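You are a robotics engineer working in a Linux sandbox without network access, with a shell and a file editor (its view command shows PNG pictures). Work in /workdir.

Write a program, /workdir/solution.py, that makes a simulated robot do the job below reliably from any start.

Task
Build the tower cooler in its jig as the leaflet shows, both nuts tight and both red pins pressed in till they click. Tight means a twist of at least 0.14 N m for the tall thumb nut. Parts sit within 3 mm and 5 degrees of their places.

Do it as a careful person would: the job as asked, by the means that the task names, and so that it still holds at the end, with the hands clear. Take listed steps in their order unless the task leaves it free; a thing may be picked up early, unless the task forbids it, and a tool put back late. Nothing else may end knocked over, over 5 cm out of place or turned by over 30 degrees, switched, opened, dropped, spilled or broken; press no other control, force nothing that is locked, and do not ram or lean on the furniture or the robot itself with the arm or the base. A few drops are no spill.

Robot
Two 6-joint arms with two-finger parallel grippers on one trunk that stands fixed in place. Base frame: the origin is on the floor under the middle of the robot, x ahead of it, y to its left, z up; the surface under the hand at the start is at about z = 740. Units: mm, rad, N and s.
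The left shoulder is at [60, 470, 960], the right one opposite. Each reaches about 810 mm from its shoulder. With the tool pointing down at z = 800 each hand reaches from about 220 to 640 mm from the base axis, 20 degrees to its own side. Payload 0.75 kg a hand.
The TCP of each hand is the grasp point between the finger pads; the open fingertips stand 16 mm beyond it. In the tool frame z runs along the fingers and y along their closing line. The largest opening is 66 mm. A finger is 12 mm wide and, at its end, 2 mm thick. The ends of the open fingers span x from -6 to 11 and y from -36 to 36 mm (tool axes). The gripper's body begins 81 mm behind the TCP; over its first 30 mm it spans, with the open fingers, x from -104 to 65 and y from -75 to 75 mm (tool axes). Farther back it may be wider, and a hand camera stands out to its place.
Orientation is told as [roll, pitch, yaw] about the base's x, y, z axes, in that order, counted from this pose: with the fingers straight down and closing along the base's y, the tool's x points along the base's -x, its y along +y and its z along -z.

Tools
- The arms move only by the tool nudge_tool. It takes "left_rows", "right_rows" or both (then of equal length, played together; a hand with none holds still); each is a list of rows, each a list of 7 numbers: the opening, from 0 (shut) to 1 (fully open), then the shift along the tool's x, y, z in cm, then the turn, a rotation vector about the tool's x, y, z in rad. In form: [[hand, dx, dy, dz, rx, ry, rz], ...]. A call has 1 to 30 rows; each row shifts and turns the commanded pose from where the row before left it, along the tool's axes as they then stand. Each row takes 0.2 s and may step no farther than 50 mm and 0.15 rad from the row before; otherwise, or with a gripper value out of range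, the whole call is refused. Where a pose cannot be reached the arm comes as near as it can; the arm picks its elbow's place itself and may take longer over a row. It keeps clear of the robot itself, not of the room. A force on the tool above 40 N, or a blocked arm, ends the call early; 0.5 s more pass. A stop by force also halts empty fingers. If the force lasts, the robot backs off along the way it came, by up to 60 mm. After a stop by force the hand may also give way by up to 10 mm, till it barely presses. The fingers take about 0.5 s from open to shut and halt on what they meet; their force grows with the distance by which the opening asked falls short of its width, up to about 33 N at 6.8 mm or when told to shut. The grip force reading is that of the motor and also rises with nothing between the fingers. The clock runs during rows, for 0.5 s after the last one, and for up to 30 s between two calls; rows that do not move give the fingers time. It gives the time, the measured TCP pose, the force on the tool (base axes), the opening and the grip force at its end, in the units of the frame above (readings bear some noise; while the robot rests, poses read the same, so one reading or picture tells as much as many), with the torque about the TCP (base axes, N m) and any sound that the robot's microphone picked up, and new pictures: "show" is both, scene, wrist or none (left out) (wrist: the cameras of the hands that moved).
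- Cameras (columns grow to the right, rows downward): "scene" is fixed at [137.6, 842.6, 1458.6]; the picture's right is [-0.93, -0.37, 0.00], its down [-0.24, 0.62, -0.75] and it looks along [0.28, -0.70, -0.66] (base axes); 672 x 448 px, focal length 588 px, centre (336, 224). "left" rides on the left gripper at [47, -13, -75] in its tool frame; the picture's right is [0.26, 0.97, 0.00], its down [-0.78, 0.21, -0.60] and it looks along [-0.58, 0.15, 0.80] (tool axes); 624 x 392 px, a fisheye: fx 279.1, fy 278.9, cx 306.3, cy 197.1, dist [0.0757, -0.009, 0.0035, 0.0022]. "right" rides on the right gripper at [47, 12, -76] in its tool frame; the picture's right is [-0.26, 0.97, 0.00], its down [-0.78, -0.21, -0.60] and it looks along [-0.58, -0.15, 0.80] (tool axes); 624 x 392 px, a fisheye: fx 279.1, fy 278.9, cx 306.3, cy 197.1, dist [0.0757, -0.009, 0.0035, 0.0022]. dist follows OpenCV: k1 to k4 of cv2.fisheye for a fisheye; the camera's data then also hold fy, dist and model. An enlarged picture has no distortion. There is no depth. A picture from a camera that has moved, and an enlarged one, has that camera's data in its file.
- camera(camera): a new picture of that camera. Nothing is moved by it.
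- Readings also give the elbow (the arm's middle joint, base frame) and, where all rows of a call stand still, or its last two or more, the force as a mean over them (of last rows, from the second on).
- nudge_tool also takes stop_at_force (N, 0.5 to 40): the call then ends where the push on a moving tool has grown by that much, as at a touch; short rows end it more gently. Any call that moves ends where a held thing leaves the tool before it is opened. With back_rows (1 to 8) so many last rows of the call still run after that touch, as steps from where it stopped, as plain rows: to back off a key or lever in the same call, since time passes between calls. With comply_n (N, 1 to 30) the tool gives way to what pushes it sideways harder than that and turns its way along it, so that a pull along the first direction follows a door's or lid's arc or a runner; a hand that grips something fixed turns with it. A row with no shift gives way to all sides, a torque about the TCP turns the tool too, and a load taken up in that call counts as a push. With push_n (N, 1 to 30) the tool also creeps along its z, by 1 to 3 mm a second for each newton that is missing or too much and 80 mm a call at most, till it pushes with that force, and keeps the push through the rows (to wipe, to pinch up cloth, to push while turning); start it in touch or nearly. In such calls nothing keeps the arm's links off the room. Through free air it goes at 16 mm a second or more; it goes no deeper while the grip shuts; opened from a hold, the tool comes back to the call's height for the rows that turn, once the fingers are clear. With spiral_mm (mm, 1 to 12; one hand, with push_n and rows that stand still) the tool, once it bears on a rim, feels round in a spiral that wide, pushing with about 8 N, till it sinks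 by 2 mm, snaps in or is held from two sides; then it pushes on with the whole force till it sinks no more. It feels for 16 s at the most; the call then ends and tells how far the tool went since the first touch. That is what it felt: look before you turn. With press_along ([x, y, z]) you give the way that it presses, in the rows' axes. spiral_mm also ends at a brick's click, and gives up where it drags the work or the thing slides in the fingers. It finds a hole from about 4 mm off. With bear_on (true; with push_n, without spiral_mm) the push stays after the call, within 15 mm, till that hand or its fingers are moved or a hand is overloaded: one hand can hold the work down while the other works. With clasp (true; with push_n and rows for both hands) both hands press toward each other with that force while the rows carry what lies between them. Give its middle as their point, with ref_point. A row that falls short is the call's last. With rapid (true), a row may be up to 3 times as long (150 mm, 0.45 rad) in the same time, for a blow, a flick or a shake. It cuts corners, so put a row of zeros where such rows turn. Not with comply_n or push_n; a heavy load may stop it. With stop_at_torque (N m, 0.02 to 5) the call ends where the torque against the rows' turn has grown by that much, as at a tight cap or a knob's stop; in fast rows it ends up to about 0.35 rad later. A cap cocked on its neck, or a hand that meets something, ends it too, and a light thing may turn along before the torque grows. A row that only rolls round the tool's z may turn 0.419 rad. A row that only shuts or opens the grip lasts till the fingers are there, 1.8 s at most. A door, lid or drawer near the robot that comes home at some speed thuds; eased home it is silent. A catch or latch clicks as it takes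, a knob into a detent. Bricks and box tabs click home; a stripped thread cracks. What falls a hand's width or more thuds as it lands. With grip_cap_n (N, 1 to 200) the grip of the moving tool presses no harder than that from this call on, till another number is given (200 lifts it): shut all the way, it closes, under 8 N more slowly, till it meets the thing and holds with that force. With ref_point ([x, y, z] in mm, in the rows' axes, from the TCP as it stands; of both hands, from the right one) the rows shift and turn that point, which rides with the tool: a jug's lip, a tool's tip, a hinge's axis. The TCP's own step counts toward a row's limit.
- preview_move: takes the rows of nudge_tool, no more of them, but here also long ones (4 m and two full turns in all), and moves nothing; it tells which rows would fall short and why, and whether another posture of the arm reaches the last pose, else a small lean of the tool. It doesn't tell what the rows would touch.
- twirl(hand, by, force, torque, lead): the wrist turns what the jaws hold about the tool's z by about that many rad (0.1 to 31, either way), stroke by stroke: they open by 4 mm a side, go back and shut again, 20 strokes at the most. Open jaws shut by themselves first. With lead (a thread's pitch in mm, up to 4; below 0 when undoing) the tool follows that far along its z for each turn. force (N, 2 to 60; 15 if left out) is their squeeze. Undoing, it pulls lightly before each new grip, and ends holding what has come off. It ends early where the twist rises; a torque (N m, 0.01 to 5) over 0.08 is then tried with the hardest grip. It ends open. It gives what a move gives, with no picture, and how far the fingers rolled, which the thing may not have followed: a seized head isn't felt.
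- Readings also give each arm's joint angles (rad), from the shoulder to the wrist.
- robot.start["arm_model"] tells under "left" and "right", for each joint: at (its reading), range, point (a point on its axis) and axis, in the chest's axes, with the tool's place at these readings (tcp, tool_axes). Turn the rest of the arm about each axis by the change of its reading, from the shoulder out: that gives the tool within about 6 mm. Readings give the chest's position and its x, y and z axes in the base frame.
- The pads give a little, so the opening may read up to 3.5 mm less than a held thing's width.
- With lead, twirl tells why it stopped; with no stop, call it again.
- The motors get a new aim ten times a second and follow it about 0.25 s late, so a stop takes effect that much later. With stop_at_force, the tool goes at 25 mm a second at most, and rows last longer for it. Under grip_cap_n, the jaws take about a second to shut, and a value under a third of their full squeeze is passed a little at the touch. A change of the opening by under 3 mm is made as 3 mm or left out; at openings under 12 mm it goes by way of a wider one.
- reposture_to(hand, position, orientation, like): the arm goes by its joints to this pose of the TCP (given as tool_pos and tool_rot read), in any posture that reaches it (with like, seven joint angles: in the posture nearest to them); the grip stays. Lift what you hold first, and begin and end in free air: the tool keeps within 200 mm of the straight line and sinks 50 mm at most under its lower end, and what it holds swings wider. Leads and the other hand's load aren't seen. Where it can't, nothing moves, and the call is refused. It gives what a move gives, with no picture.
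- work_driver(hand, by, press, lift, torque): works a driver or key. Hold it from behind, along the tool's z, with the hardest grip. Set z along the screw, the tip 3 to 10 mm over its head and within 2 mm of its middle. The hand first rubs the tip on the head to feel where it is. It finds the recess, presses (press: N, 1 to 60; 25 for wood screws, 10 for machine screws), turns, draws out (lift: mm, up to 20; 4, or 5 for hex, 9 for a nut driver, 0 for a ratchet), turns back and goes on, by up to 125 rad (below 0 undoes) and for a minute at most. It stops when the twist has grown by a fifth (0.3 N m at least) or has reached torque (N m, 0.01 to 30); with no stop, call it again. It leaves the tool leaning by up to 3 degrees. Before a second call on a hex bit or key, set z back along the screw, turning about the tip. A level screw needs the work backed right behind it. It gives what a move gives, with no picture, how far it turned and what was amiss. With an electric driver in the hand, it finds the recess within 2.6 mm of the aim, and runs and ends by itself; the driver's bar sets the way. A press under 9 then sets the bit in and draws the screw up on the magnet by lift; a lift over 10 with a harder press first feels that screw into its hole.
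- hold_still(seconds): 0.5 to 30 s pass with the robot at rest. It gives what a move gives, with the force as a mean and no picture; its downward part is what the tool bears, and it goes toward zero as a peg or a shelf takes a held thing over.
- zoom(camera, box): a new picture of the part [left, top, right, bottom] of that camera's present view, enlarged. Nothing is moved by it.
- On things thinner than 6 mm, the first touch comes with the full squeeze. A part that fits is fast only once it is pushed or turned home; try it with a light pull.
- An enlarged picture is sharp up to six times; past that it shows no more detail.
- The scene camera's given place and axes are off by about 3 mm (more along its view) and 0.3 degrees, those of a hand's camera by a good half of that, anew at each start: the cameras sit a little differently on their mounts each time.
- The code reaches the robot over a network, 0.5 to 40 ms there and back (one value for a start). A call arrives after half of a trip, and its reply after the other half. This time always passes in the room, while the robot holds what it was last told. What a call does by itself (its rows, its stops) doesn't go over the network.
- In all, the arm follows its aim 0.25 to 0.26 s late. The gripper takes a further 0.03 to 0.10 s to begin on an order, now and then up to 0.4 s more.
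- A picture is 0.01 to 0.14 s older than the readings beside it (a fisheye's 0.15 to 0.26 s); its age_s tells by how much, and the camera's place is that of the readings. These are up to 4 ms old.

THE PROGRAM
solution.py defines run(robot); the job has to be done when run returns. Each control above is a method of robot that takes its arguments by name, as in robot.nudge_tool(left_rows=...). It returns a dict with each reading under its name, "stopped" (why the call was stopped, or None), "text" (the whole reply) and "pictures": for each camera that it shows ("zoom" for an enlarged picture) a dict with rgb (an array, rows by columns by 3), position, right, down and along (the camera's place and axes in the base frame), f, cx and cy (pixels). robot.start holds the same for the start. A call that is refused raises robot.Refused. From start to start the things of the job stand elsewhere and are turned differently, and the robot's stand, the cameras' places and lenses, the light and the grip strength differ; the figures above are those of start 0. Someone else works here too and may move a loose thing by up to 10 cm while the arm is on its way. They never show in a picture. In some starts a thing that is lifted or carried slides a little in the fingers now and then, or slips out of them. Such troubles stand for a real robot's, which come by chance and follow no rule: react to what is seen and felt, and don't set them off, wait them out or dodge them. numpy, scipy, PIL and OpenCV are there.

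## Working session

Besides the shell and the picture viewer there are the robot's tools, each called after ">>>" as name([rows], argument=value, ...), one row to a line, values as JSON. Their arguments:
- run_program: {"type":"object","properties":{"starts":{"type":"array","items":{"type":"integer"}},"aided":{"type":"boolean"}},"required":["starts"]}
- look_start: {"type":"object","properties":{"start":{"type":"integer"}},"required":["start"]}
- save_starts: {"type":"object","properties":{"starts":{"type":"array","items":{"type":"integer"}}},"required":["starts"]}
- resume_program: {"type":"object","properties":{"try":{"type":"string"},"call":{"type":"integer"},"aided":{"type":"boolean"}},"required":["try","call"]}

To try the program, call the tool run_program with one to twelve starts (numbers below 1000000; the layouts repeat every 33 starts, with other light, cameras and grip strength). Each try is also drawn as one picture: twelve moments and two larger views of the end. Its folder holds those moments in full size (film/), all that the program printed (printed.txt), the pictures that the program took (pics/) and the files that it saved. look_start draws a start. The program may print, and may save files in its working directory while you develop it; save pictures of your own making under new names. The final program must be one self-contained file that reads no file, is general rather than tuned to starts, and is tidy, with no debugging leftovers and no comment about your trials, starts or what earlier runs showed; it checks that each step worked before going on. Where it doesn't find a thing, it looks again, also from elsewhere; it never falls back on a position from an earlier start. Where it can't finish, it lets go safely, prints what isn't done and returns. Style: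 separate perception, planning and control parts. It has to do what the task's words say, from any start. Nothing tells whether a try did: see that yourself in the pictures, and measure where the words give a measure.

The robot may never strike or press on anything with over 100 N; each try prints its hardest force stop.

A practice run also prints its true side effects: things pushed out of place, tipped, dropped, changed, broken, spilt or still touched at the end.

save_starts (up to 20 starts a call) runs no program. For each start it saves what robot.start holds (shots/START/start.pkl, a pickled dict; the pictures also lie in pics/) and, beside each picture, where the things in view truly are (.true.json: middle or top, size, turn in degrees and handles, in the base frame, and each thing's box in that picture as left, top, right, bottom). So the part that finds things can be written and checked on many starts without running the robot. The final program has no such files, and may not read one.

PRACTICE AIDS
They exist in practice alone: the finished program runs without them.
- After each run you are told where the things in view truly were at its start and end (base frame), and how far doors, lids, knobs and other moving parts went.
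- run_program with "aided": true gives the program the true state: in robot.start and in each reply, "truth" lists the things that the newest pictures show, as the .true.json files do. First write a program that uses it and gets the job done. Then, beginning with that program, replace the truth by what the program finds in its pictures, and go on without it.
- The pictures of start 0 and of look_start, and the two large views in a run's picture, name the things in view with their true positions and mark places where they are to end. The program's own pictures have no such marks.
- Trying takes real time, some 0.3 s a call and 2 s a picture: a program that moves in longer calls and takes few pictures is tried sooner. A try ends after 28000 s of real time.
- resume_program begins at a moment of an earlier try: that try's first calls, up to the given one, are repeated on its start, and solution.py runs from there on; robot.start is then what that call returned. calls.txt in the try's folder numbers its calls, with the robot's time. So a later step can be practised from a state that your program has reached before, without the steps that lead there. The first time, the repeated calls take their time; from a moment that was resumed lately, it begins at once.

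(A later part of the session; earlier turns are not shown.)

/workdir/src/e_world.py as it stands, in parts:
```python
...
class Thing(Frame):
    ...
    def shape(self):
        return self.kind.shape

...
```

```bash
cd /workdir; dev/lg 024 8 | head -20; ls runs/024_start8/ov runs/024_start8/pics; cat dev/ovm.py; cat src/e_world.py
```

```text
[9 17] Traceback (most recent call last):
 File "solution.py", line 2657, in run
 job.prepare()
 ~~~~~~~~~~~^^
 File "solution.py", line 2538, in prepare
 self.persist(self.scout.survey, tries=2)
 ~~~~~~~~~~~~^^^^^^^^^^^^^^^^^^^^^^^^^^^^
 File "solution.py", line 2444, in persist
 return action(*args)
 File "solution.py", line 2037, in survey
 self.calibrate(hand)
 ~~~~~~~~~~~~~~^^^^^^
 File "solution.py", line 2025, in calibrate
 raise Stuck(f"the {hand.name} camera could not be calibrated")
<run_path>.Stuck: the left camera could not be calibrated

runs/024_start8/pics:
000_left.json
000_left.png
000_right.json
000_right.png
000_scene.json
000_scene.png
006_zoom.json
006_zoom.png
008_zoom.json
008_zoom.png
011_zoom.json
011_zoom.png
"""ovm.py run start call call ... [-s size] : montage of overlay pictures -> v/m.png"""
import sys,glob,cv2,numpy as np
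a=sys.argv[1:]; size=480
if '-s' in a: i=a.index('-s'); size=int(a[i+1]); del a[i:i+2]
fs=[]; run,start=a[0],a[1]
for c in a[2:]:
    if c.startswith('s') and c[1:].isdigit(): start=c[1:]; continue
    fs+=sorted(glob.glob(f'/workdir/runs/{run}_start{start}/ov/'+('%04d_*'%int(c) if c.isdigit() else '*'+c+'*')))
ims=[cv2.imread(f) for f in fs]; ims=[cv2.resize(i,(size,int(size*i.shape[0]/i.shape[1])),interpolation=cv2.INTER_AREA if size<i.shape[1] else cv2.INTER_CUBIC) for i in ims]
H=max(i.shape[0] for i in ims); ims=[np.pad(i,((0,H-i.shape[0]),(0,0),(0,0))) for i in ims]
n=max(1,min(len(ims),1900//size if len(ims)!=4 else (4 if size<=475 else 2)))
while len(ims)%n: ims.append(ims[0]*0)
cv2.imwrite('/workdir/v/m.png',np.vstack([np.hstack(ims[i:i+n]) for i in range(0,len(ims),n)])); print([f.split('/')[-1] for f in fs])


# =====================================================================================
# Perception: a Kalman filter over the arms' errors and the things' poses
# =====================================================================================

class Angles:
    """Errors of the six joints' readings."""

    def __init__(self):
        self.value = np.zeros(6)

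    def correct(self, change):
        self.value = self.value + change


class Frame:
    def __init__(self, T):
        self.T = T

    def correct(self, change):
        self.T = self.T @ step(change)


class Thing(Frame):
    """Its pose is told in the base frame, or in that of its parent: a hand or a fixture."""

    def __init__(self, kind, T):
        super().__init__(T)
        self.kind, self.parent, self.home, self.tints = kind, None, None, []

    @property
    def shape(self):
        return self.kind.shape

    def where(self):
        return self.T if self.parent is None else self.parent.where() @ self.T

    def middle(self):
        return carry(self.where(), self.shape.middle)

    def top_spots(self):
        """Points on its upper side where a fingertip can bear on it."""
        cloud, middle = carry(self.where(), self.shape.cloud), self.middle()
        along = self.where()[:3, np.ptp(self.shape.corners, axis=0).argmax()] * (1, 1, 0)
        spots = [middle + along * side * self.shape.radius for side in ((0, -0.4, 0.4) if self.kind in PLATES else (0,))]
        return [np.r_[spot[:2], cloud[np.linalg.norm(cloud[:, :2] - spot[:2], axis=1) < 6, 2].max(initial=TABLE)] for spot in spots]


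class Hand:
    """What is known of one hand: its readings, their errors, its camera's mount and its load."""

    OFFSET = np.diag(rad([0.7, 0.5, 0.5, 3.0, 3.0, 3.0]) ** 2)
    SLOP = np.diag(rad([0.06, 0.06, 0.08, 0.25, 0.25, 0.25]) ** 2)
    MOUNT = spread(1.5, 0.2)

    def __init__(self, name, start):
        self.name, self.lens = name, start["pictures"][name]
        self.given_mount = inv(read_pose(start, name)) @ camera_pose(self.lens)
        self.offset, self.slop, self.mount = Angles(), Angles(), Frame(self.given_mount)
        self.chain = Chain(name, self.offset)
        self.read(start)
        self.slop_at, self.load, self.shunned = self.reading, None, []

    def read(self, reply):
        self.reading = self.chain.joints(read_pose(reply, self.name))
        self.width = reply[self.name + "_width"]

    def error(self):
        return self.offset.value + self.slop.value

    def joints(self):
        return self.reading + self.error()

    def where(self):
        return self.chain.pose(self.joints())


def on_table(T, shift_mm, turn_deg, loose=0.15):
    """The covariance of a thing at T that may slide and turn on the table."""
    axes = np.kron(np.eye(2), T[:3, :3].T)
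    return axes @ np.diag(np.r_[shift_mm, shift_mm, loose, rad([loose, loose, turn_deg])] ** 2) @ axes.T


class World:
    """All that is known of the scene, with one covariance for all of it."""

    MISFIT = spread(0.2, 0.2)

    def __init__(self, start):
        self.unknowns, self.P, self.things = [], np.zeros((0, 0)), []
        self.hands = [Hand(name, start) for name in ("left", "right")]
        for hand in self.hands:
            for unknown, doubt in ((hand.offset, hand.OFFSET), (hand.slop, hand.SLOP), (hand.mount, hand.MOUNT)):
                self.renew(unknown, doubt)

    def renew(self, unknown, doubt):
        """Forget what ties the unknown to all others, and give it this covariance."""
        if unknown not in self.unknowns:
            unknown.slot = slice(len(self.P), len(self.P) + 6)
            self.unknowns.append(unknown)
            self.P = np.pad(self.P, (0, 6))
        self.P[unknown.slot] = self.P[:, unknown.slot] = 0
        self.loosen(unknown, doubt)

    def loosen(self, unknown, doubt):
        self.P[unknown.slot, unknown.slot] += doubt

    def put(self, thing, T, doubt, parent=None):
        if thing not in self.things:
            self.things.append(thing)
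        for hand in self.hands:
            hand.load = thing if hand is parent else None if hand.load is thing else hand.load
        thing.T, thing.parent = T, parent
        self.renew(thing, doubt)
        return thing

    def forget(self, thing):
        self.put(thing, thing.where(), np.zeros((6, 6)))
        self.things.remove(thing)

    def all(self, kind):
        return [thing for thing in self.things if thing.kind is kind]

    def moved(self, hand, reading):
        """The part of a hand's error that hangs on its posture fades as the arm moves."""
        keep = np.exp(-np.abs(reading - hand.slop_at).max() / 0.8)
        slot, hand.slop_at = hand.slop.slot, reading
        hand.slop.value = hand.slop.value * keep
        self.P[slot] *= keep
        self.P[:, slot] *= keep
        self.loosen(hand.slop, (1 - keep ** 2) * hand.SLOP)

    def update(self, model, seen, gain, misfit):
        """Take in a pose. `model` gives its expected value and slopes; `gain` is what it tells."""
        total = np.zeros(len(self.P))
        for _ in range(3):
            expected, H = model()
            S = H @ self.P @ H.T + misfit
            K = np.linalg.solve(S, H @ self.P).T
            change = K @ (gap(expected, seen) + H @ total) - total
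            for unknown in self.unknowns:
                if change[unknown.slot].any():
                    unknown.correct(change[unknown.slot])
            total += change
        self.P -= K @ (S - np.linalg.inv(gain + np.linalg.inv(S))) @ K.T
        self.P = (self.P + self.P.T) / 2

    def aim_view(self, view):
        """Bring the view's camera pose up to date."""
        self.moved(view.hand, view.reading)
        view.at = view.hand.chain.pose(view.reading + view.hand.error()) @ view.hand.mount.T

    def camera_slopes(self, view, T, held=False):
        hand, H = view.hand, np.zeros((6, len(self.P)))
        H[:, hand.mount.slot] = -adjoint(inv(T))
        if not held:
            slopes = hand.chain.slopes(view.reading + hand.error())
            H[:, hand.offset.slot] = H[:, hand.slop.slot] = -adjoint(inv(hand.mount.T @ T)) @ slopes
        return H

    def expect(self, view, thing):
        """The thing's pose in the view's axes, and its slopes over the unknowns."""
        self.aim_view(view)
        held = thing.parent is view.hand
        T = inv(view.hand.mount.T) @ thing.T if held else inv(view.at) @ thing.where()
        H = self.camera_slopes(view, T, held)
        H[:, thing.slot] = np.eye(6)
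        if isinstance(thing.parent, Thing):
            H[:, thing.parent.slot] = adjoint(inv(thing.T))
        return T, H

    def camera_doubt(self, view, T):
        """What the hand's errors alone add to the covariance of a pose T in the view's axes."""
        H = self.camera_slopes(view, T)
        return H @ self.P @ H.T + self.MISFIT

    def in_front(self, view, shape, T, apart=()):
        """The things that may hide part of the shape, in the view's axes."""
        middle, found = carry(T, shape.middle), []
        for thing in self.things:
            if thing in apart or (isinstance(thing.parent, Hand) and thing.parent is not view.hand):
                continue
            U = inv(view.hand.mount.T) @ thing.T if thing.parent is view.hand else inv(view.at) @ thing.where()
            other = carry(U, thing.shape.middle)
            along = np.clip(other @ middle / (middle @ middle), 0, 1)
            if norm(other - along * middle) < thing.shape.radius + along * shape.radius:
                found.append((thing.shape, U, 0.5 if thing.parent is view.hand else -0.3))
        return found

    def match(self, view, thing, shape=None, apart=(), play=0.0, **where):
        """Fit the thing to the view within what the filter and some more play allow; nothing is taken in."""
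        shape = shape or thing.shape
        T, H = self.expect(view, thing)
        others = self.in_front(view, shape, T, (thing, *apart))
        return seek(view, shape, T, H @ self.P @ H.T + self.MISFIT + play, others, **where)

    def match_widely(self, view, thing, play, changes, good):
        """Unless the thing matches well as expected, try it changed in these ways; it gets the play if that helps."""
        fit, T = self.match(view, thing), self.expect(view, thing)[0]
        if fit.score < good:
            other = max((self.match(view, thing, play=play, start=T @ change, most=28) for change in changes), key=lambda f: f.score)
            if other.score > fit.score + 0.07:
                debug("widely", round(fit.score, 2), round(other.score, 2))
                self.loosen(thing, play)
                return other
        return fit

    def accept(self, view, thing, fit):
        """Take in a fit. The size of a small round thing tells little about how far away it is."""
        depth = np.r_[inv(fit.T)[:3, 3], 0, 0, 0] * 0.2 / thing.shape.radius * thing.kind.round
        self.update(lambda: self.expect(view, thing), fit.T, fit.info, self.MISFIT + np.outer(depth, depth))

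    def observe(self, view, thing, least=0.35, **how):
        """Fit the thing, and take the fit in if it matches well enough."""
        fit = self.match(view, thing, **how)
        if fit.score >= least:
            self.accept(view, thing, fit)
        return fitls: cannot access 'runs/024_start8/ov': No such file or directory
```

```bash
cd /workdir; cat src/f_plan.py; cat runs/024_start8/calls.txt | cut -c1-200
```

```text
# =====================================================================================
# Planning: room, viewpoints, routes and grips
# =====================================================================================

class Mishap(Exception):
    """A step went otherwise than planned; it may work when tried again."""


ROLLS = np.array([pose(rot_z(a)) for a in rad(np.arange(0, 360, 5))])
TRUNK = Shape().box((0, 177), 600, (TABLE, 845)).box((0, 140), (380, 560), (845, 960)).box((0, 140), (-560, -380), (845, 960)).done(50)
HAND_CLOUD = palm_shape().add(FINGERS[0], shift(y=FULL_OPENING / 2)).add(FINGERS[1], shift(y=-FULL_OPENING / 2)).done(16).cloud


def lean_of(T):
    return np.arccos(np.clip(-T[..., 2, 2], -1, 1))


class Room:
    """The space that the things leave free as they stand now, above the given floor."""

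    def __init__(self, world, apart=(), floor=TABLE, spare=2.0, more=()):
        self.clouds = [carry(thing.where(), thing.shape.cloud) for thing in world.things
                       if thing not in apart and not isinstance(thing.parent, Hand)] + list(more)
        self.lows, self.highs = (np.reshape([limit(cloud, 0) for cloud in self.clouds], (-1, 3)) for limit in (np.min, np.max))
        self.floor, self.spare = floor, spare

    def distance(self, shape, W, limit, floor_spare=0.0):
        corners = carry(W, shape.corners)
        low, high = corners.min(0), corners.max(0)
        least = min(limit, low[2] - self.floor + floor_spare)
        for index in np.flatnonzero((self.lows < high + limit).all(1) & (self.highs > low - limit).all(1)):
            cloud = self.clouds[index]
            cloud = cloud[((cloud > low - limit) & (cloud < high + limit)).all(1)]
            if len(cloud) and least > -3:
                least = min(least, shape.distance(carry(inv(W), cloud), max(least, 0.1)))
        return least

    def clearance(self, chain, q, opening, limit=8.0, load=None):
        """The room round the arm; the farther a link is from the fingers, the more it needs."""
        forearm, T, _, _ = chain.links(q)
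        bodies = [(shape, T @ U, 0.0, 3.0) for shape, U in fingers_at(opening)]
        bodies += [(PALM, T, self.spare, 0.0), (FOREARM, forearm, 10.0, 0.0)]
        limit = TRUNK.distance(carry(chain.pose(q - chain.offset.value), HAND_CLOUD), limit + 2) - 2
        if load is not None:
            bodies.append((load.shape, T @ load.T, 0.0, 0.0))
            limit = TRUNK.distance(carry(T @ load.T, load.shape.corners), limit)
        for shape, W, spare, floor_spare in bodies:
            limit = min(limit, self.distance(shape, W, limit + spare, floor_spare) - spare)
            if limit < -2:
                break
        return limit


def viewpoint(room, hand, point, distance, unlike=()):
    """Joint angles at which the camera looks down on the point, otherwise than from the given tool poses."""
    chain, eye, slant = hand.chain, hand.mount.T[:3, 3], rad(14)
    back = np.arctan2(*(chain.shoulder - point)[1::-1])
    ways = [(0.0, 0.0)] + list(itertools.product(rad([14, 27, 40, 52]), back + rad([0, 45, -45, 100, -100, 180])))
    turns = np.array([rot_z(side) @ rot_y(tilt) @ rot_z(roll) @ POINTING_DOWN @ rot_y(slant)
                      for tilt, side in ways for roll in rad(np.arange(0, 360, 24))])
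    poses = np.array([pose(R, point - R @ (eye + distance * rot_y(-slant)[:, 2])) for R in turns])
    angles, rays = chain.joints(poses), turns @ rot_y(-slant)[:, 2]
    cost = chain.strain(poses) + (np.arccos(np.clip(-rays[:, 2], -1, 1)) / 0.4) ** 2
    cost += 0.4 * np.abs(angles - hand.joints()).max(1)
    for T in unlike:
        cost += 3 * np.exp(np.einsum("ijk,jk->i", turns, T[:3, :3]) - 3)
        cost += 2 * np.exp(-(np.linalg.norm(rays - T[:3, :3] @ rot_y(-slant)[:, 2], axis=1) / 0.25) ** 2)
    for index in np.argsort(cost)[:60]:
        if np.isfinite(cost[index]) and room.clearance(chain, angles[index], FULL_OPENING, 25) > 20:
            return angles[index]
    return None


def between(chain, a, b, pitch=12.0):
    """Joint angles from a to b, b included, in small steps of the tool."""
    travel = norm(chain.pose(a)[:3, 3] - chain.pose(b)[:3, 3]) + 150 * np.abs(b - a).max()
    return list(np.linspace(a, b, int(travel / pitch) + 2)[1:])


def straight(chain, A, B, pitch=5.0):
    """Joint angles along the tool's straight line from A to B, B included."""
    change = gap(A, B)
    count = int((norm(change[:3]) + 150 * norm(change[3:])) / pitch) + 1
    return list(chain.joints(np.array([A @ step(change * t) for t in np.arange(1, count + 1) / count]), 602))


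def route(room, hand, start, end, opening):
    """The lowest way between two postures that keeps clear of everything."""
    chain = hand.chain
    A, B = chain.pose(start), chain.pose(end)
    if norm(A[:3, 3] - B[:3, 3]) < 1 and np.abs(start - end).max() < 0.01:
        return [end]
    roomy = 14.0
    ends = [room.clearance(chain, q, opening, roomy, hand.load) for q in (start, end)]

    def free(path, widening):
        tools = np.array([chain.pose(q)[:3, 3] for q in [start] + path])
        run = np.cumsum(np.linalg.norm(np.diff(tools, axis=0), axis=1) + 60 * np.abs(np.diff([start] + path, axis=0)).max(1))
        need = np.minimum(roomy, np.minimum(ends[0] + widening * run, ends[1] + widening * (run[-1] - run)) - 1.5)
        need = np.maximum(need, min(*ends, 3.5) - 1.5)
        order = np.argsort(np.arange(len(path)) * 0.618 % 1)
        return all(room.clearance(chain, path[i], opening, max(need[i], 0) + 0.5, hand.load) >= need[i] for i in order)

    def rise(T, level, backwards):
        way = -T[:3, 2] if backwards else UP
        return shift(*(way * max(level - T[2, 3], 0) / max(way[2], 0.5))) @ T

    lowest = min(A[2, 3], B[2, 3])
    levels = lowest + np.array([0, 25, 55, 90, 130, 175, 230, 300])
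    for widening, level, backwards in itertools.product((0.08, 0.02, -0.03), levels, (False, True)):
        up, down = (straight(chain, T, rise(T, level, backwards), 10) for T in (A, B))
        path = up + between(chain, up[-1], down[-1]) + down[-2::-1] + [end]
        if free(path, widening):
            return path
    raise Mishap(f"no free way for the {hand.name} hand")


class Holds:
    """What it costs one hand to hold a kind of part at each of some poses, by each of its grips.

    The tool has to get to the given heights over the pose and `back` behind it. Reach is
    weighed at once; room is checked only for the holds that come into question."""

    def __init__(self, room, hand, kind, poses, heights, back, gap_mm, lean_weight, grips=None):
        self.room, self.hand, self.heights, self.back, self.gap = room, hand, heights, back, gap_mm
        self.grips = kind.grips if grips is None else grips
        self.parts = np.array(poses)[:, None] @ kind.twins
        self.tools = self.parts[:, None] @ np.array([grip.T for grip in self.grips])[:, None]
        lean = lean_of(self.tools)
        self.cost = np.where(lean < rad(80), lean_weight * lean ** 2, np.inf)
        for cost, tools in zip(self.cost, self.tools):
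            able = np.isfinite(cost)
            cost[able] += np.max([hand.chain.strain(T) for T in self.stations(tools[able])], axis=0)
        for T in hand.shunned:
            near = np.linalg.norm(self.tools[..., :3, 3] - T[:3, 3], axis=-1) < 70
            self.cost += 6 * near * np.exp(4 * (np.einsum("...jk,jk", self.tools[..., :3, :3], T[:3, :3]) - 3))
        self.checked = np.zeros(self.cost.shape, bool)

    def stations(self, T):
        return [shift(z=h) @ T for h in self.heights] + ([T @ shift(z=-self.back)] if self.back else [])

    def best(self):
        """The least cost for each pose and grip."""
        return self.cost.min(2)

    def cheapest(self, extra=0.0):
        """The index of the best hold, with an extra cost for each pose; None if there is none."""
        while True:
            costs = self.best() + np.reshape(extra, (-1, 1))
            place, grip = np.unravel_index(costs.argmin(), costs.shape)
            if not np.isfinite(costs.min()):
                return None
            if self.confirm(place, grip):
                return self.choice(place, grip)

    def choice(self, place, grip):
        return place, grip, int(self.cost[place, grip].argmin())

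    def confirm(self, place, grip):
        """Whether the best twin's cost already counts its room; if not, it does from now on."""
        index, chain = self.choice(place, grip), self.hand.chain
        if self.checked[index]:
            return True
        room, width = 5.0, self.grips[grip].width
        for T, opening in itertools.product(self.stations(self.tools[index]), (min(width + 2 * self.gap, FULL_OPENING), width - 2)):
            room = min(room, self.room.clearance(chain, chain.joints(T), opening, room)) if room > 0.8 else room
        self.cost[index] += ((5 - room) / 2.5) ** 2 if room > 0.8 else np.inf
        self.checked[index] = True
        return False


class Transfer:
    """One hand's move of a part from one of the `take` poses to one of the `put` poses, in one grip."""

    def __init__(self, take, put):
        self.take, self.put, self.hand = take, put, take.hand
        self.liking = np.array([grip.cost for grip in take.grips])

    def costs(self):
        """The cost for each pair of poses and each grip."""
        return self.take.best()[:, None] + self.put.best()[None] + self.liking

    def confirm(self, source, target, grip):
        return self.take.confirm(source, grip) and self.put.confirm(target, grip)

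    def plan(self, source, target, grip, cost):
        _, _, twin = index = self.take.choice(source, grip)
        part = self.take.parts[source, 0]
        chosen = self.take.grips[grip]
        return Move(self.hand, source, Grip(inv(part) @ self.take.tools[index], chosen.width, chosen.cost),
                    self.put.parts[target, 0], cost)


class Move:
    """Which hand takes which of the candidates in which grip, and where it puts it."""

    def __init__(self, hand, source, grip, target, cost):
        self.hand, self.source, self.grip, self.target, self.cost = hand, source, grip, target, cost


def cheapest(transfers):
    """The best single move of any of the hands, or None."""
    while True:
        costs = np.array([transfer.costs() for transfer in transfers])
        which, *index = np.unravel_index(costs.argmin(), costs.shape)
        if not np.isfinite(costs.min()):
            return None
        if transfers[which].confirm(*index):
            return transfers[which].plan(*index, float(costs.min()))


def cheapest_relay(firsts, seconds):
    """The first of the best two moves that meet at a pose on the table, or None."""
    while True:
        there = np.array([transfer.costs() for transfer in firsts])
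        onward = np.array([transfer.costs() for transfer in seconds])
        total = there.min((0, 1, 3)) + onward.min((0, 2, 3))
        spot = int(total.argmin())
        if not np.isfinite(total[spot]):
            return None
        one, source, grip = np.unravel_index(there[:, :, spot].argmin(), there[:, :, spot].shape)
        two, target, regrip = np.unravel_index(onward[:, spot].argmin(), onward[:, spot].shape)
        if firsts[one].confirm(source, spot, grip) and seconds[two].confirm(spot, target, regrip):
            return firsts[one].plan(source, spot, grip, float(total[spot]))


class Planner:
    """Chooses how to get a part to its seat."""

    BACK_OFF, PICK_GAP, RELEASE_GAP = 55.0, 5.0, 3.0

    def __init__(self, world, table):
        self.world, self.table = world, table

    def taking(self, room, hand, kind, poses, lift=30.0):
        return Holds(room, hand, kind, poses, (0, lift), self.BACK_OFF, self.PICK_GAP, 2.0)

    def seating(self, room, hand, seat, target, grips=None):
        heights = seat.short, (seat.short + seat.entry) / 2, seat.entry + 25
        return Holds(room, hand, seat.kind, [target], heights, 0, self.RELEASE_GAP, 4.0, grips)

    def laying(self, room, hand, kind, poses, grips=None):
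        return Holds(room, hand, kind, poses, (0, 30), 0, self.PICK_GAP, 2.0, grips)

    def free_spots(self, room, kind, near):
        """Yield points on the table that may have room for the kind, the nearest and roomiest first."""
        table, taken = self.table, np.ones(self.table.SIZE, np.uint8)
        for cloud in room.clouds:
            taken[table.cells(cloud)] = 0
        free = cv2.distanceTransform(cv2.erode(taken, np.ones((3, 3))), cv2.DIST_L2, 5) * table.CELL + table.CELL
        free = np.minimum(free, table.inland - 10)
        cost = np.linalg.norm(table.points[..., :2] - near[:2], axis=2) + 3 * np.maximum(kind.shape.radius + 30 - free, 0)
        cost[free < kind.shape.radius / 2 + 12] = np.inf
        while np.isfinite(cost.min()):
            spot = table.points[np.unravel_index(cost.argmin(), cost.shape)]
            cost[np.linalg.norm(table.points - spot, axis=2) < 45] = np.inf
            yield spot

    def resting_poses(self, room, thing, near):
        """Where the thing could wait: a pipe in the rack, other parts at free spots, turned every way."""
        kind, poses = thing.kind, []
        if kind is PIPE:
            slots = [self.world.all(RACK)[0].T @ shift(x, 0, 4.5) for x in RACK_PLACES]
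            others = [pipe.where()[:3, 3] for pipe in self.world.all(PIPE) if pipe is not thing]
            return [W for W in slots if all(norm(other - W[:3, 3]) > 15 for other in others)]
        rests = kind.rests[:2 if kind is NUT or thing.where()[2, 2] < -0.7 else 1]
        for spot, rest in ((spot, rest) for spot in self.free_spots(room, kind, near) for rest in rests):
            middle = carry(rest, kind.shape.middle) * (1, 1, 0)
            yaws = rad(np.arange(0, 360 / (len(kind.twins) if rest[2, 2] > 0.99 else 1), 22.5))
            turned = [pose(rot_z(yaw), spot - rot_z(yaw) @ middle) @ rest for yaw in yaws]
            poses += [W for W in turned if room.distance(kind.shape, W, 9, 20) > 8 and self.table.carries(carry(W, kind.shape.corners))]
            if len(poses) > 80:
                break
        return poses

    def rescue(self, thing, seat, earlier):
        """If the thing can be taken now, but not once the earlier seats are filled, a move to where it can be."""
        world = self.world
        tower = [carry(world.all(JIG)[0].T @ other.home, other.kind.shape.cloud) for other in earlier]
        later = Room(world, [other for other in world.things if other.kind in PARTS], more=tower)
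        if any(self.taking(later, hand, thing.kind, [thing.where()]).cheapest() for hand in world.hands):
            return None
        return self.moves(thing, seat, tower)[1]()

    def huddle(self, thing, shove):
        """The thing and, with `shove`, the loose parts that lie against it, which the fingers may push aside."""
        cloud = carry(thing.where(), thing.shape.cloud)
        return [thing] + [other for other in self.world.things if shove and other.parent is None and other.kind in PARTS
                          and other.shape.distance(carry(inv(other.T), cloud), 12) < 12]

    def drag(self, thing, shove):
        """For a thing that no grip reaches: a hand, its pose with the fingertips on the thing, and a shift along the table."""
        world, W, apart = self.world, thing.where(), self.huddle(thing, shove)
        room, best = Room(world, apart, floor=TABLE - 5), (np.inf, None)
        for hand in world.hands:
            home = np.arctan2(*(hand.chain.shoulder - thing.middle())[1::-1])
            pulls = []
            for way in home + rad(np.arange(-90, 91, 15)):
                ray = (rot_z(way)[:, 0] * length for length in range(10, 161, 10))
                pulls += list(itertools.takewhile(lambda pull: room.distance(thing.shape, shift(*pull) @ W, 4) > 2, ray))[2:]
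            if not pulls:
                continue
            holds = self.taking(Room(world, apart), hand, thing.kind, [shift(*pull) @ W for pull in pulls])
            effort = np.linalg.norm(pulls, axis=1) / 30
            left = 20 + np.linalg.norm(thing.middle() + pulls - hand.chain.shoulder, axis=1) / 10
            hold = holds.cheapest(effort)
            for cost, pull in [(holds.cost[hold], pulls[hold[0]])] if hold else [(left.min(), pulls[left.argmin()])]:
                T = best_poke(Room(world, apart), hand, thing.top_spots(), (30 * UP, 0 * UP, pull / 2, pull), 52)[1]
                if T is not None and cost < best[0]:
                    best = cost, (hand, T, pull)
        return best[1]

    def moves(self, thing, seat, tower=(), shove=False):
        """The best direct move of the thing to its seat, and a function for the best first move of a relay.

        `tower` holds the clouds of what will have been built between the relay's two moves."""
        world, kind = self.world, thing.kind
        room, later = Room(world, [thing]), Room(world, [thing], more=tower)
        about = Room(world, self.huddle(thing, shove))
        takes = [self.taking(about, hand, kind, [thing.where()], 45.0 if thing.parent else 30.0) for hand in world.hands]
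        seats = [self.seating(later, hand, seat, world.all(JIG)[0].T @ seat.T) for hand in world.hands]

        def by_relay():
            reaching = [take.hand for take in takes if np.isfinite(take.cost).any()]
            near = np.array([310.0, 0]) if len(reaching) != 1 else np.array([310.0, -40.0 * reaching[0].chain.side])
            poses = self.resting_poses(room, thing, near)
            return poses and cheapest_relay(
                [Transfer(take, self.laying(room, take.hand, kind, poses)) for take in takes],
                [Transfer(self.taking(later, put.hand, kind, poses), put) for put in seats]) or None

        return cheapest([Transfer(*pair) for pair in zip(takes, seats)]), by_relay

    def choose(self, things, seat, shove=False):
        """One of the things, its next move (None if no grip reaches it), and whether that leads straight to the seat."""
        options = [(thing, *self.moves(thing, seat, shove=shove)) for thing in things]
        options.sort(key=lambda option: option[1].cost if option[1] else np.inf)
        first, direct, _ = options[0]
        if direct is None or direct.cost > 9:
            for thing, _, by_relay in options:
                move = by_relay()
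                if move and (direct is None or move.cost + 3 < direct.cost):
                    return thing, move, False
        return (first, direct, True) if direct or shove else self.choose(things, seat, True)


def rolls_about(room, chain, axis, need):
    """The longest run of free tool poses that roll about the axis with the closing line nearly level."""
    tools = axis @ ROLLS
    angles, best = chain.joints(tools), []
    able = np.isfinite(chain.strain(tools)) & (np.abs(tools[:, 2, 1]) < np.sin(rad(10)))
    free = [ok and room.clearance(chain, q, NUT_HEAD + 5, 4) > need for ok, q in zip(able, angles)]
    for first in np.flatnonzero(free):
        run, after = [first], (first + 1) % len(ROLLS)
        while len(run) < 34 and free[after] and (angles[after, 5] - angles[run[-1], 5]) * chain.side > 0:
            run, after = run + [after], (after + 1) % len(ROLLS)
        best = max(best, run, key=len)
    return tools[best]


def best_stroke(world, nut, foot):
    """The hand and the tool's poses for a long roll that turns the nut, with as little lean as reach allows.

    A deep grip well within reach is tried first, then ever tighter ones."""
    room, best = Room(world, [nut], spare=-1.5), (0.0, None, None)
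    for height, reach, need, enough in ((25.5, 580, 2, 11), (29.5, 587, 2, 4), (29.5, 587, 1, 3), (30, 593, 1, 3), (31, 597, -0.5, 0)):
        for hand, side in itertools.product(world.hands, rad(np.arange(0, 360, 6))):
            axes = np.array([pose(rot_z(side) @ rot_y(lean) @ POINTING_DOWN, foot + height * UP) for lean in rad(np.arange(40))])
            axes = axes @ shift(z=4 - FINGER_TIP)
            within = np.flatnonzero(hand.chain.span(axes) < reach)
            if len(within) and (within[0] or not side):
                tools = rolls_about(room, hand.chain, axes[within[0]], need)
                merit = min(len(tools) - 1, 24) * (1 - 1.5 * lean_of(axes[within[0]]) ** 2 - 0.003 * within[0])
                if merit > best[0]:
                    best = merit, hand, tools
        if best[0] > enough:
            break
    debug("stroke", height, reach, need, best[0])
    return best[1:]


def best_poke(room, hand, points, shifts, most_lean):
    """The cost and the tool's pose with which the shut fingertips best bear on one of the points, with room for the shifts."""
    ways = itertools.product(rad(np.arange(0, most_lean + 1, 4)), rad(np.arange(0, 360, 15)), rad(np.arange(0, 360, 45)))
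    turns = np.array([pose(rot_z(side) @ rot_y(lean) @ POINTING_DOWN @ rot_z(roll)) for lean, side, roll in ways])
    turns[:, :3, 3] = (np.abs(turns[:, 2, :2]) @ (5.3, 2))[:, None] * UP - FINGER_TIP * turns[:, :3, 2]
    tools = np.concatenate([shift(*point) @ turns for point in points])
    cost = 6 * lean_of(tools) ** 2 + np.max([hand.chain.strain(shift(*by) @ tools) for by in shifts], axis=0)
    for index in np.argsort(cost)[:min(600, np.isfinite(cost).sum())]:
        if all(room.clearance(hand.chain, hand.chain.joints(shift(*by) @ tools[index]), 0, 4) > 3 for by in shifts[::-1]):
            return cost[index], tools[index]
    return np.inf, None
1 0.8 s reposture_to
2 1.5 s reposture_to
3 4.0 s nudge_tool
4 6.0 s nudge_tool
5 6.0 s zoom
6 10.5 s nudge_tool
7 10.5 s zoom
8 17.4 s nudge_tool
9 17.5 s zoom
10 23.1 s nudge_tool
```

```bash
cd /workdir; python3 -c "
import cv2,numpy as np
ims=[cv2.imread('runs/024_start8/pics/%s_zoom.png'%n) for n in ('006','008','011')]
print([i.shape for i in ims])
ims=[cv2.resize(i,(560,int(560*i.shape[0]/i.shape[1]))) for i in ims]
H=max(i.shape[0] for i in ims)
cv2.imwrite('v/m.png',np.hstack([np.pad(i,((0,H-i.shape[0]),(0,0),(0,0))) for i in ims]))"
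```

```text
[(624, 624, 3), (624, 624, 3), (624, 624, 3)]
```

View /workdir/v/m.png

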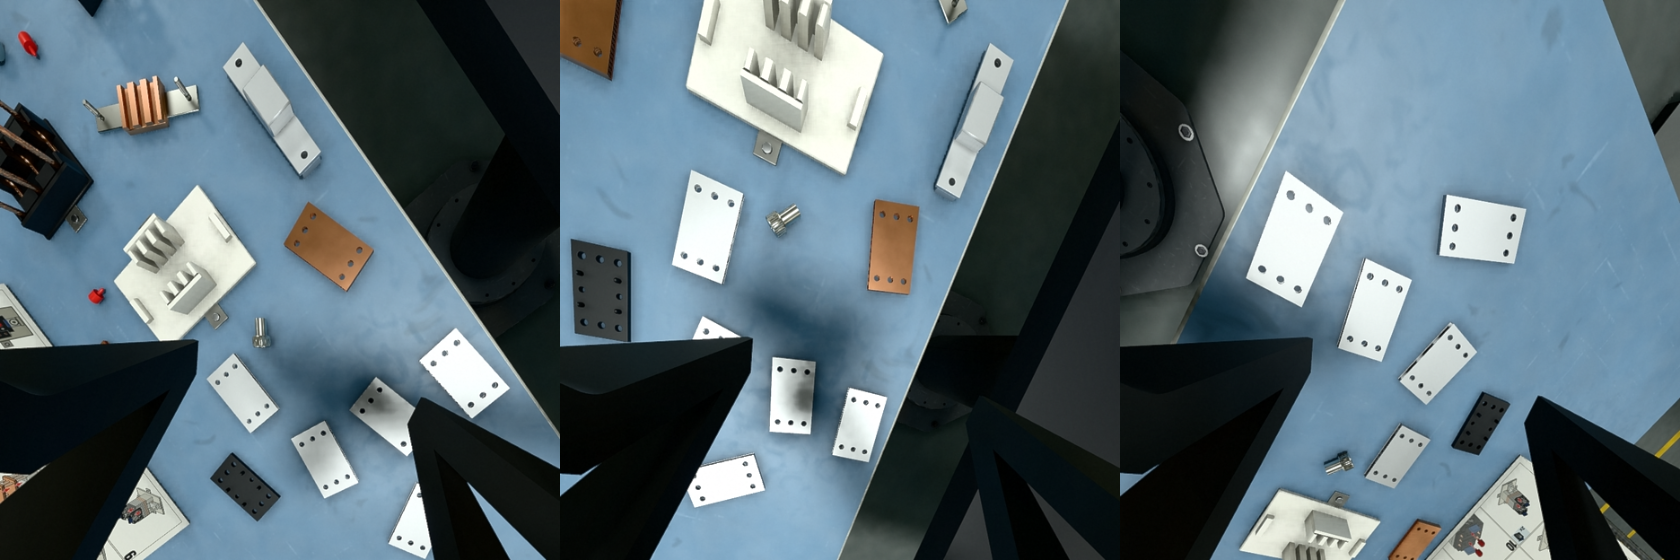

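```bash
cd /workdir; cat src/e_x_find.py; sed -n 1,60p dev/lib.py
```

```text
# =====================================================================================
# Perception: finding things whose place is not known
# =====================================================================================

class Colours:
    """Sorts a view's pixels by comparing them with the blue of the bare table."""

    def __init__(self, view):
        r, g, b = np.moveaxis(np.log(cv2.GaussianBlur(view.rgb.astype(np.float32), (0, 0), 1.1) + 10), 2, 0)
        blue, green = b - r, g - r
        bluish = (green > 0.25 * blue) & (green < 0.9 * blue + 0.03)
        likely = bluish & (blue > 0.17) & (b > np.log(70))
        hue, light = (np.median(blue[likely]), np.median(b[likely])) if likely.mean() > 0.02 else (0.45, np.log(160))
        self.light = np.maximum(r, b) - light
        self.warmth = -blue
        self.red = (green < -0.45) & (b - g > 0.4 * green)
        self.tab = (blue > hue + 0.4) & (b - g > 0.36) & (self.light > -0.9)
        self.bare = bluish & (blue > 0.36 * hue) & (self.light > -1.25) & ~self.tab
        self.dark = (self.light < -0.3) & ~self.bare
        self.glare = r > np.log(255)
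        self.white = 0.03 + 0.35 * (0.5 - hue)

    def suit(self, kind, at):
        """Whether the pixels have the colours of this kind of thing."""
        red, dark, warm = self.red[at].mean(), self.dark[at].mean(), (self.warmth[at] > self.white + 0.25).mean()
        if kind is PIN:
            return red > 0.35
        if kind is FAN:
            return dark > 0.2 and self.tab[at].mean() > 0.015
        if kind in (RACK, BLOCK):
            return dark > 0.35 and warm < (0.7 if kind is RACK else 0.4)
        if kind in PLATES:
            return True
        if kind in (BASE, PIPE):
            return warm > 0.1 or self.glare[at].mean() > 0.3
        return red < 0.2 and warm < 0.2 and dark < 0.6


def silhouette(view, shape, T, grow=0, mask=None):
    """The pixels that the shape covers; T is its pose in the camera's axes."""
    mask = np.zeros(view.rgb.shape[:2], np.uint8) if mask is None else mask
    for corners in shape.hulls:
        seen = carry(T, corners)
        if seen[:, 2].max() > 5:
            outline = cv2.convexHull(np.clip(view.pixels(seen), -2e4, 2e4).round().astype(np.int32))
            cv2.fillConvexPoly(mask, outline, 1)
            if grow:
                cv2.polylines(mask, [outline], True, 1, 2 * grow)
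    return mask


def swell(mask, pixels):
    return cv2.dilate(mask, cv2.getStructuringElement(cv2.MORPH_ELLIPSE, (2 * pixels + 1,) * 2))


class Finder:
    """Explains what is not bare table in a view by the shapes of the things that are missing."""

    def __init__(self, world, view):
        self.world, self.view, self.colours = world, view, Colours(view)
        self.fingers = np.zeros(view.rgb.shape[:2], np.uint8)
        for shape, T, _ in view.screens:
            silhouette(view, shape, T, 8, self.fingers)
        bare = cv2.morphologyEx(self.colours.bare.astype(np.uint8) & ~self.fingers, cv2.MORPH_OPEN, np.ones((9, 9)))
        _, labels, stats, _ = cv2.connectedComponentsWithStats(bare)
        self.open_table = bare & (stats[labels, cv2.CC_STAT_AREA] > 4000)
        self.table, self.tried = np.zeros_like(bare), []
        if self.open_table.any():
            cv2.fillConvexPoly(self.table, cv2.convexHull(cv2.findNonZero(self.open_table)), 1)

    def explained(self, apart=None):
        mask = self.fingers.copy()
        for thing in self.world.things:
            if thing is not apart and (thing.parent is self.view.hand or not isinstance(thing.parent, Hand)):
                silhouette(self.view, thing.shape, self.world.expect(self.view, thing)[0], 4, mask)
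        return mask

    def blobs(self, known):
        """Each unexplained patch: its pixels, its middle and the square of its width in mm."""
        view = self.view
        rest = (~self.colours.bare & (known == 0) & (self.table > 0)).astype(np.uint8)
        rest = cv2.morphologyEx(rest, cv2.MORPH_OPEN, np.ones((4, 4)))
        count, labels = cv2.connectedComponents(swell(rest, 3))
        found = []
        for label in range(1, count):
            uv = np.argwhere((labels == label) & (rest > 0))[:, ::-1]
            ray = np.r_[(uv.mean(0) - view.centre) / view.f, 1]
            away = norm(view.on_level(uv.mean(0), TABLE + 10) - view.at[:3, 3])
            area = len(uv) * (away / view.f) ** 2 / norm(ray) ** 3
            if area > 60 and away < 800:
                found.append((uv, area))
        return sorted(found, key=lambda blob: -blob[1])

    def judge(self, kind, T, fit, known):
        """How well a fit does by its edges, by what it covers and by what lies around it."""
        view, colours = self.view, self.colours
        inside = silhouette(view, kind.shape, T)
        shown = (inside > 0) & (known == 0)
        if shown.sum() < max(0.5 * inside.sum(), 30) or view.inside(view.pixels(carry(T, kind.shape.cloud))).mean() < 0.8:
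            return 0.0
        around = (swell(inside, 8) > swell(inside, 3)) & (known == 0) & (self.table > 0)
        filled = 1 - colours.bare[shown].mean()
        alone = colours.bare[around].mean() if around.any() else 0.0
        if not colours.suit(kind, shown):
            return 0.0
        return fit.score * min(1.0, filled / 0.7) ** 2 * min(1.0, 0.6 + 0.5 * alone)

    def slid(self, shape, rest, spot, yaw, reach):
        """Slide the shape, turned by yaw, over the table; `reach` counts in the shape's radii."""
        view = self.view
        size = shape.radius * view.f / max(carry(inv(view.at), spot)[2], 50)
        W = pose(rot_z(yaw), spot - rot_z(yaw) @ carry(rest, shape.middle)) @ rest
        _, at, normals = edge_samples(view, shape, inv(view.at) @ W, count=90)
        if len(at) < 12:
            return -1.0, spot, yaw, W
        slide, score = slide_match(view, at, normals, np.clip(reach * size, 6, 140), 2 if size < 45 else 4 if size < 120 else 8)
        moved = view.on_level(view.project(spot) + slide, spot[2])
        return score, moved, yaw, shift(*(moved - spot)) @ W

    def guesses(self, kind, rest, uv):
        """The most promising poses of the kind on the patch."""
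        shape, upright = kind.shape, abs(rest[2, 2]) > 0.99
        turns = 1 if kind.round and upright else 24 // len(kind.twins) if upright else 24
        points = self.view.on_level(uv[::7], TABLE + carry(rest, shape.middle)[2])
        spot = (np.percentile(points, 10, axis=0) + np.percentile(points, 90, axis=0)) / 2
        reach = max(0.45, 0.5 * np.ptp(points, axis=0).max() / shape.radius - 0.5)
        coarse = [self.slid(shape, rest, spot, rad(15) * k, reach) for k in range(turns)]
        fine = [max((self.slid(shape, rest, at, yaw + rad(more), 0.15) for more in (-5, 0, 5)), key=lambda g: g[0])
                for _, at, yaw, _ in sorted(coarse, key=lambda g: -g[0])[:4]]
        fine.sort(key=lambda g: -g[0])
        return [W for score, _, _, W in fine[:3] if score > max(0.75 * fine[0][0], 0)]

    def best_on(self, uv, area, kinds, known, fallen):
        """The best explanation of a patch: its merit, the kind, its guessed pose and the fit."""
        view, best = self.view, (0.0, None, None, None)
        patch = np.zeros(known.shape, bool)
        patch[uv[:, 1], uv[:, 0]] = True
        for kind in kinds:
            if not 0.12 < area / kind.shape.radius ** 2 < 8:
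                continue
            for rest in kind.rests if fallen else kind.rests[:1]:
                for W in self.guesses(kind, rest, uv):
                    T = inv(view.at) @ W
                    doubt = self.world.camera_doubt(view, T) + on_table(W, 4, 8)
                    others = self.world.in_front(view, kind.shape, T)
                    fit = fit_edges(view, kind.shape, T, doubt, others, max(6, 0.15 * kind.shape.radius * view.f / T[2, 3]))
                    merit = self.judge(kind, fit.T, fit, known)
                    covered = silhouette(view, kind.shape, fit.T, 3)[patch].mean()
                    merit *= min(1.0, 0.45 + 0.7 * covered)
                    if merit > best[0]:
                        best = merit, kind, W, fit
        return best

    def search(self, wanted, fallen=False):
        """Go through the patches not yet tried, the largest first, and yield the best match of each."""
        while wanted():
            self.world.aim_view(self.view)
            known = self.explained()
            fresh = [(uv, area) for uv, area in self.blobs(known) if not any(
                norm(uv.mean(0) - at) < 6 and 0.8 < area / size < 1.25 and set(wanted()) <= kinds
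                for at, size, kinds in self.tried)]
            if not fresh:
                return
            uv, area = fresh[0]
            self.tried.append((uv.mean(0), area, set(wanted())))
            merit, kind, W, fit = self.best_on(uv, area, wanted(), known, fallen)
            if kind and merit > 0.15: debug('blob', uv.mean(0).round(), round(area), kind, round(merit, 2), round(fit.score, 2), W[:2, 3].round())
            if merit > (0.5 if kind in (JIG, *PLATES) else 0.33):
                yield merit, kind, W, fit

    def shown(self, shape, W, apart=None):
        """The pixels that the shape would cover and nothing else explains; None if too little of it would show."""
        self.world.aim_view(self.view)
        T = inv(self.view.at) @ W
        seen = carry(T, shape.cloud[::5])
        if seen[:, 2].min() < 30 or self.view.inside(self.view.pixels(seen)).mean() < 0.7:
            return None
        inside = silhouette(self.view, shape, T) > 0
        shown = inside & (self.explained(apart) == 0)
        return shown if shown.sum() > max(0.5 * inside.sum(), 30) else None

    def bareness(self, shape, W, apart=None):
        """How much of what the shape would cover shows bare table; None if too little of it would show."""
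        shown = self.shown(shape, W, apart)
        return None if shown is None else self.colours.bare[shown].mean()

    def note_tint(self, thing):
        shown, colours = self.shown(thing.shape, thing.T, thing), self.colours
        if shown is not None:
            thing.tints.append((np.median(colours.light[shown]), np.percentile(colours.warmth[shown], 70) - colours.white))

    def rejoin(self, thing):
        """Find a known thing that a badly known camera shows far from where it is expected."""
        world, view = self.world, self.view
        world.things.remove(thing)
        fit = next((fit for *_, fit in self.search(lambda: [thing.kind])), None)
        world.things.append(thing)
        if fit:
            expected = world.expect(view, thing)[0]
            start = min((fit.T @ twin for twin in thing.kind.twins), key=lambda T: norm(gap(expected, T)[3:]))
            world.accept(view, thing, world.match(view, thing, start=start, most=6))
        return fit is not None


PIPE_IN_SLOT = spread((0.7, 0.4, 0.2), (0.4, 1.2, 1.0))


def add_missing(world, finders, kinds, fallen=False):
    """Add the missing things of these kinds: clear matches at once, then the best of the doubtful ones.

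    Every plate is first taken for an aluminium pack."""
    def wanted():
        groups = [PLATES if kind in PLATES else (kind,) for kind in kinds if kind not in (COPPER_PACK, COVER)]
        return [group[len(group) // 2] for group in groups if sum(kind.count - len(world.all(kind)) for kind in group) > 0]

    def add(finder, kind, W, fit):
        thing = world.put(Thing(kind, W), W, on_table(W, 50, 30))
        world.accept(finder.view, thing, fit)
        if kind is RACK:
            for x in RACK_PLACES:
                world.put(Thing(PIPE, pose()), shift(x, 0, 4), PIPE_IN_SLOT, thing)
        for other in finders:
            if other is not finder and other.bareness(kind.shape, thing.T, thing) is not None:
                world.observe(other.view, thing, 0.5)

    def stands(finder, kind, W):
        if kind not in wanted() or finder.bareness(kind.shape, W) is None:
            return False
        return all((other.bareness(kind.shape, W) or 0) < 0.8 for other in finders)

    doubtful = []
    while True:
        for finder in finders:
            for merit, *match in finder.search(wanted, fallen):
                if merit > 0.6:
                    add(finder, *match)
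                else:
                    doubtful.append((merit, finder, *match))
        doubtful.sort(key=lambda entry: entry[0])
        while doubtful and not stands(*doubtful[-1][1:4]):
            doubtful.pop()
        if not doubtful:
            return
        add(*doubtful.pop()[1:])


def sort_plates(world, finders):
    """Tell the loose plates apart by their colours in all views so far: in a single one, they may glare or be shaded."""
    looks = {COPPER_PACK: (-0.1, 0.4), ALUMINIUM_PACK: (0, -0.05), COVER: (-1, 0)}
    loose = [thing for thing in world.things if thing.kind in PLATES and thing.parent is None]
    kinds = [kind for kind in PLATES for _ in range(kind.count - sum(thing not in loose for thing in world.all(kind)))]
    costs = np.zeros((len(loose), len(kinds)))
    for thing, row in zip(loose, costs):
        for finder in finders:
            finder.note_tint(thing)
        light, warmth = np.transpose(thing.tints or [looks[thing.kind]])
        look = np.array([np.clip(light, -1, 0).mean(), min(warmth.max(), 0.4)])
        row[:] = [norm((look - looks[kind]) * (1, 2.5)) ** 2 for kind in kinds]
    for thing, index in zip(loose, linear_sum_assignment(costs)[1]):
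        if thing.kind is not kinds[index]: debug("plate", thing.T[:2, 3].round(), thing.kind, "->", kinds[index], np.round(thing.tints, 1).tolist())
        thing.kind = kinds[index]


def add_pipes_in_rack(world, finders):
    """Add the missing pipes that a view shows in the rack's free slots."""
    for rack, x, finder in itertools.product(world.all(RACK), RACK_PLACES, finders):
        taken = [pipe.where()[:3, 3] for pipe in world.all(PIPE)]
        if len(taken) < PIPE.count and all(norm(place - carry(rack.T, (x, 0, 4))) > 15 for place in taken):
            pipe = world.put(Thing(PIPE, pose()), shift(x, 0, 4), PIPE_IN_SLOT, rack)
            fit = world.observe(finder.view, pipe, 0.5)
            if fit.score < 0.5 or fit.samples < 100:
                world.forget(pipe)


class TableMap:
    """A chart of where the bare table has been seen, and where something else."""

    CELL, CORNER, SIZE = 5.0, np.array([100.0, -900.0]), (190, 360)

    def __init__(self):
        self.bare, self.seen, self.inland = np.zeros(self.SIZE, bool), np.zeros(self.SIZE, bool), np.zeros(self.SIZE)
        self.points = np.dstack([*(np.indices(self.SIZE) * self.CELL + self.CORNER[:, None, None]), np.full(self.SIZE, TABLE)])

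    def add(self, finder):
        view = finder.view
        seen = carry(inv(view.at), self.points)
        uv = view.pixels(seen)
        shown = view.inside(uv) & (seen[..., 2] > 50) & (view.at[2, 3] - TABLE > 0.5 * np.linalg.norm(seen, axis=2))
        col, row = uv[shown].round().astype(int).T
        self.bare[shown] |= finder.open_table[row, col] > 0
        self.seen[shown] |= finder.fingers[row, col] == 0
        self.find_rim()

    def find_rim(self):
        """Work out for each cell how far it lies inside the table's rim."""
        top = np.zeros(self.SIZE, np.uint8)
        bare = cv2.morphologyEx(self.bare.astype(np.uint8), cv2.MORPH_OPEN, np.ones((7, 7)))
        if bare.any():
            cv2.fillConvexPoly(top, cv2.convexHull(cv2.findNonZero(bare)), 1)
        self.inland = cv2.distanceTransform(top, cv2.DIST_L2, 3) * self.CELL

    def cells(self, points):
        return tuple(np.clip(((points[..., :2] - self.CORNER) / self.CELL).round().astype(int), 0, np.array(self.SIZE) - 1).T)

    def carries(self, points):
        """Whether the points lie well inside the table's rim."""
        return self.inland[self.cells(points)].min() > 14

    def leaflet(self):
        """The pose of a wide board's foot, with bare table before and beside it, or None."""
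        chart = (self.bare * 1.0 - (self.seen & ~self.bare)).astype(np.float32)
        x, y = np.indices((61, 121)) * self.CELL - np.array([150.0, 300.0])[:, None, None]
        best = 0.0, None
        for yaw in rad(np.arange(-30, 31, 1.5)):
            behind, beside = x * np.cos(yaw) + y * np.sin(yaw), np.abs(y * np.cos(yaw) - x * np.sin(yaw))
            board = (behind > 0) & (behind < 50) & (beside < 211)
            mask = (((behind > -30) & (behind < 25) & (beside < 250) & ~board) * 1.0 - board).astype(np.float32)
            score = cv2.filter2D(chart, -1, mask, borderType=cv2.BORDER_CONSTANT) / np.abs(mask).sum()
            cell = np.unravel_index(score.argmax(), self.SIZE)
            if score[cell] > best[0]:
                best = score[cell], pose(rot_z(yaw), self.points[cell])
        debug('leaflet', best[0])
        return best[1] if best[0] > 0.7 else None
import glob, os, pickle, sys, time
os.environ['OPENBLAS_NUM_THREADS']='1'
for _f in sorted(glob.glob('/workdir/src/*.py')): exec(compile(open(_f).read(),_f,'exec'))
np.set_printoptions(precision=2,suppress=True,linewidth=200)
def mont(ims,n,fn,scale=1):
    H=max(i.shape[0] for i in ims); W=max(i.shape[1] for i in ims)
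    ims=[np.pad(i,((0,H-i.shape[0]),(0,W-i.shape[1]),(0,0))) for i in ims]
    while len(ims)%n: ims.append(ims[0]*0)
    m=np.vstack([np.hstack(ims[i:i+n]) for i in range(0,len(ims),n)])
    if scale!=1: m=cv2.resize(m,None,fx=scale,fy=scale,interpolation=cv2.INTER_AREA if scale<1 else cv2.INTER_CUBIC)
    cv2.imwrite(fn,m[...,::-1])
def gam(im,g=0.6): return (255*(im/255.)**g).astype('u1')
def campose(p): 
    R=np.array([p['right'],p['down'],p['along']]).T; u,_,v=np.linalg.svd(R); return pose(u@v,p['position'])
def draw(im,view,shape,T,others=(),col=(255,0,255),k=1):
    P,uv,n=edge_samples(view,shape,T,others,count=1500,pitch=4/k)
    for u in (uv+.5)*k-.5:
        x,y=int(round(u[0])),int(round(u[1])); im[y,x]=col
    return im
def load5(s): return pickle.load(open(f'/workdir/runs/005_start{s}/data.pkl','rb'))
DEBUG=[0]
def debug(*a):
    if DEBUG[0]: print(*a)
def mkview(world,rec):
    tag,h,reading,width,pic=rec[:5]
    hand=[x for x in world.hands if x.name==h][0]
    v=View(pic,None); v.hand,v.reading=hand,reading
    v.screens=[(shape,inv(hand.mount.T)@T,2.0) for shape,T in fingers_at(width)]
    world.aim_view(v); return v
def overlay(world,v,things=None):
    im=gam(v.rgb,.7).copy()
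    for t in things or world.things:
        if isinstance(t.parent,Hand) and t.parent is not v.hand: continue
        T=world.expect(v,t)[0]
        try: draw(im,v,t.shape,T,world.in_front(v,t.shape,T,(t,)))
        except Exception as e: pass
    return im
def load_ck(path):
    g=globals(); src=open('/workdir/dev/x_dbg.py').read(); keep={k:g[k] for k in ('debug','debug_view','show') if k in g}
    exec(src,g); g.update(keep); return load_state(path,None)
def plot(panels,n=3,fn='/workdir/v/m.png',W=430,H=300):
    """panels: (title,[(xs,ys,colour[,line])...][,xlim,ylim])"""
    ims=[]; C=dict(r=(220,0,0),g=(0,150,0),b=(0,0,230),k=(0,0,0),m=(200,0,200),o=(255,140,0),c=(0,170,170))
    for p in panels:
        im=np.full((H,W,3),255,'u1'); X=np.concatenate([np.asarray(s[0],float) for s in p[1]]); Y=np.concatenate([np.asarray(s[1],float) for s in p[1]])
        xl=p[2] if len(p)>2 and p[2] else (X.min(),X.max()+1e-9); yl=p[3] if len(p)>3 and p[3] else (Y.min(),Y.max()+1e-9)
        f=lambda x,y:(int(40+(x-xl[0])/(xl[1]-xl[0])*(W-50)),int(H-22-(y-yl[0])/(yl[1]-yl[0])*(H-42)))
        for lim,hor in((xl,0),(yl,1)):
            st=10**np.floor(np.log10((lim[1]-lim[0])/3)); st*=5 if (lim[1]-lim[0])/st>20 else 2 if (lim[1]-lim[0])/st>9 else 1
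            for v in np.arange(np.ceil(lim[0]/st)*st,lim[1],st):
                a,b=(f(xl[0],v),f(xl[1],v)) if hor else (f(v,yl[0]),f(v,yl[1])); cv2.line(im,a,b,(225,225,225))
                cv2.putText(im,'%g'%round(v,6),(2,a[1]+4) if hor else (a[0]-10,H-6),0,.38,(0,0,0))
        for s in p[1]:
            pts=[f(x,y) for x,y in zip(s[0],s[1]) if np.isfinite(x+y)]
            for q in pts: cv2.circle(im,q,1 if len(pts)>150 else 2,C[s[2]],-1)
            if len(s)>3: cv2.polylines(im,[np.array(pts)],False,C[s[2]])
        cv2.putText(im,p[0],(50,14),0,.5,(0,0,0)); ims.append(im)
    mont(ims,n,fn)
KINDS={k.name:k for k in FIXTURES+PARTS}
def load_raw(path):
```

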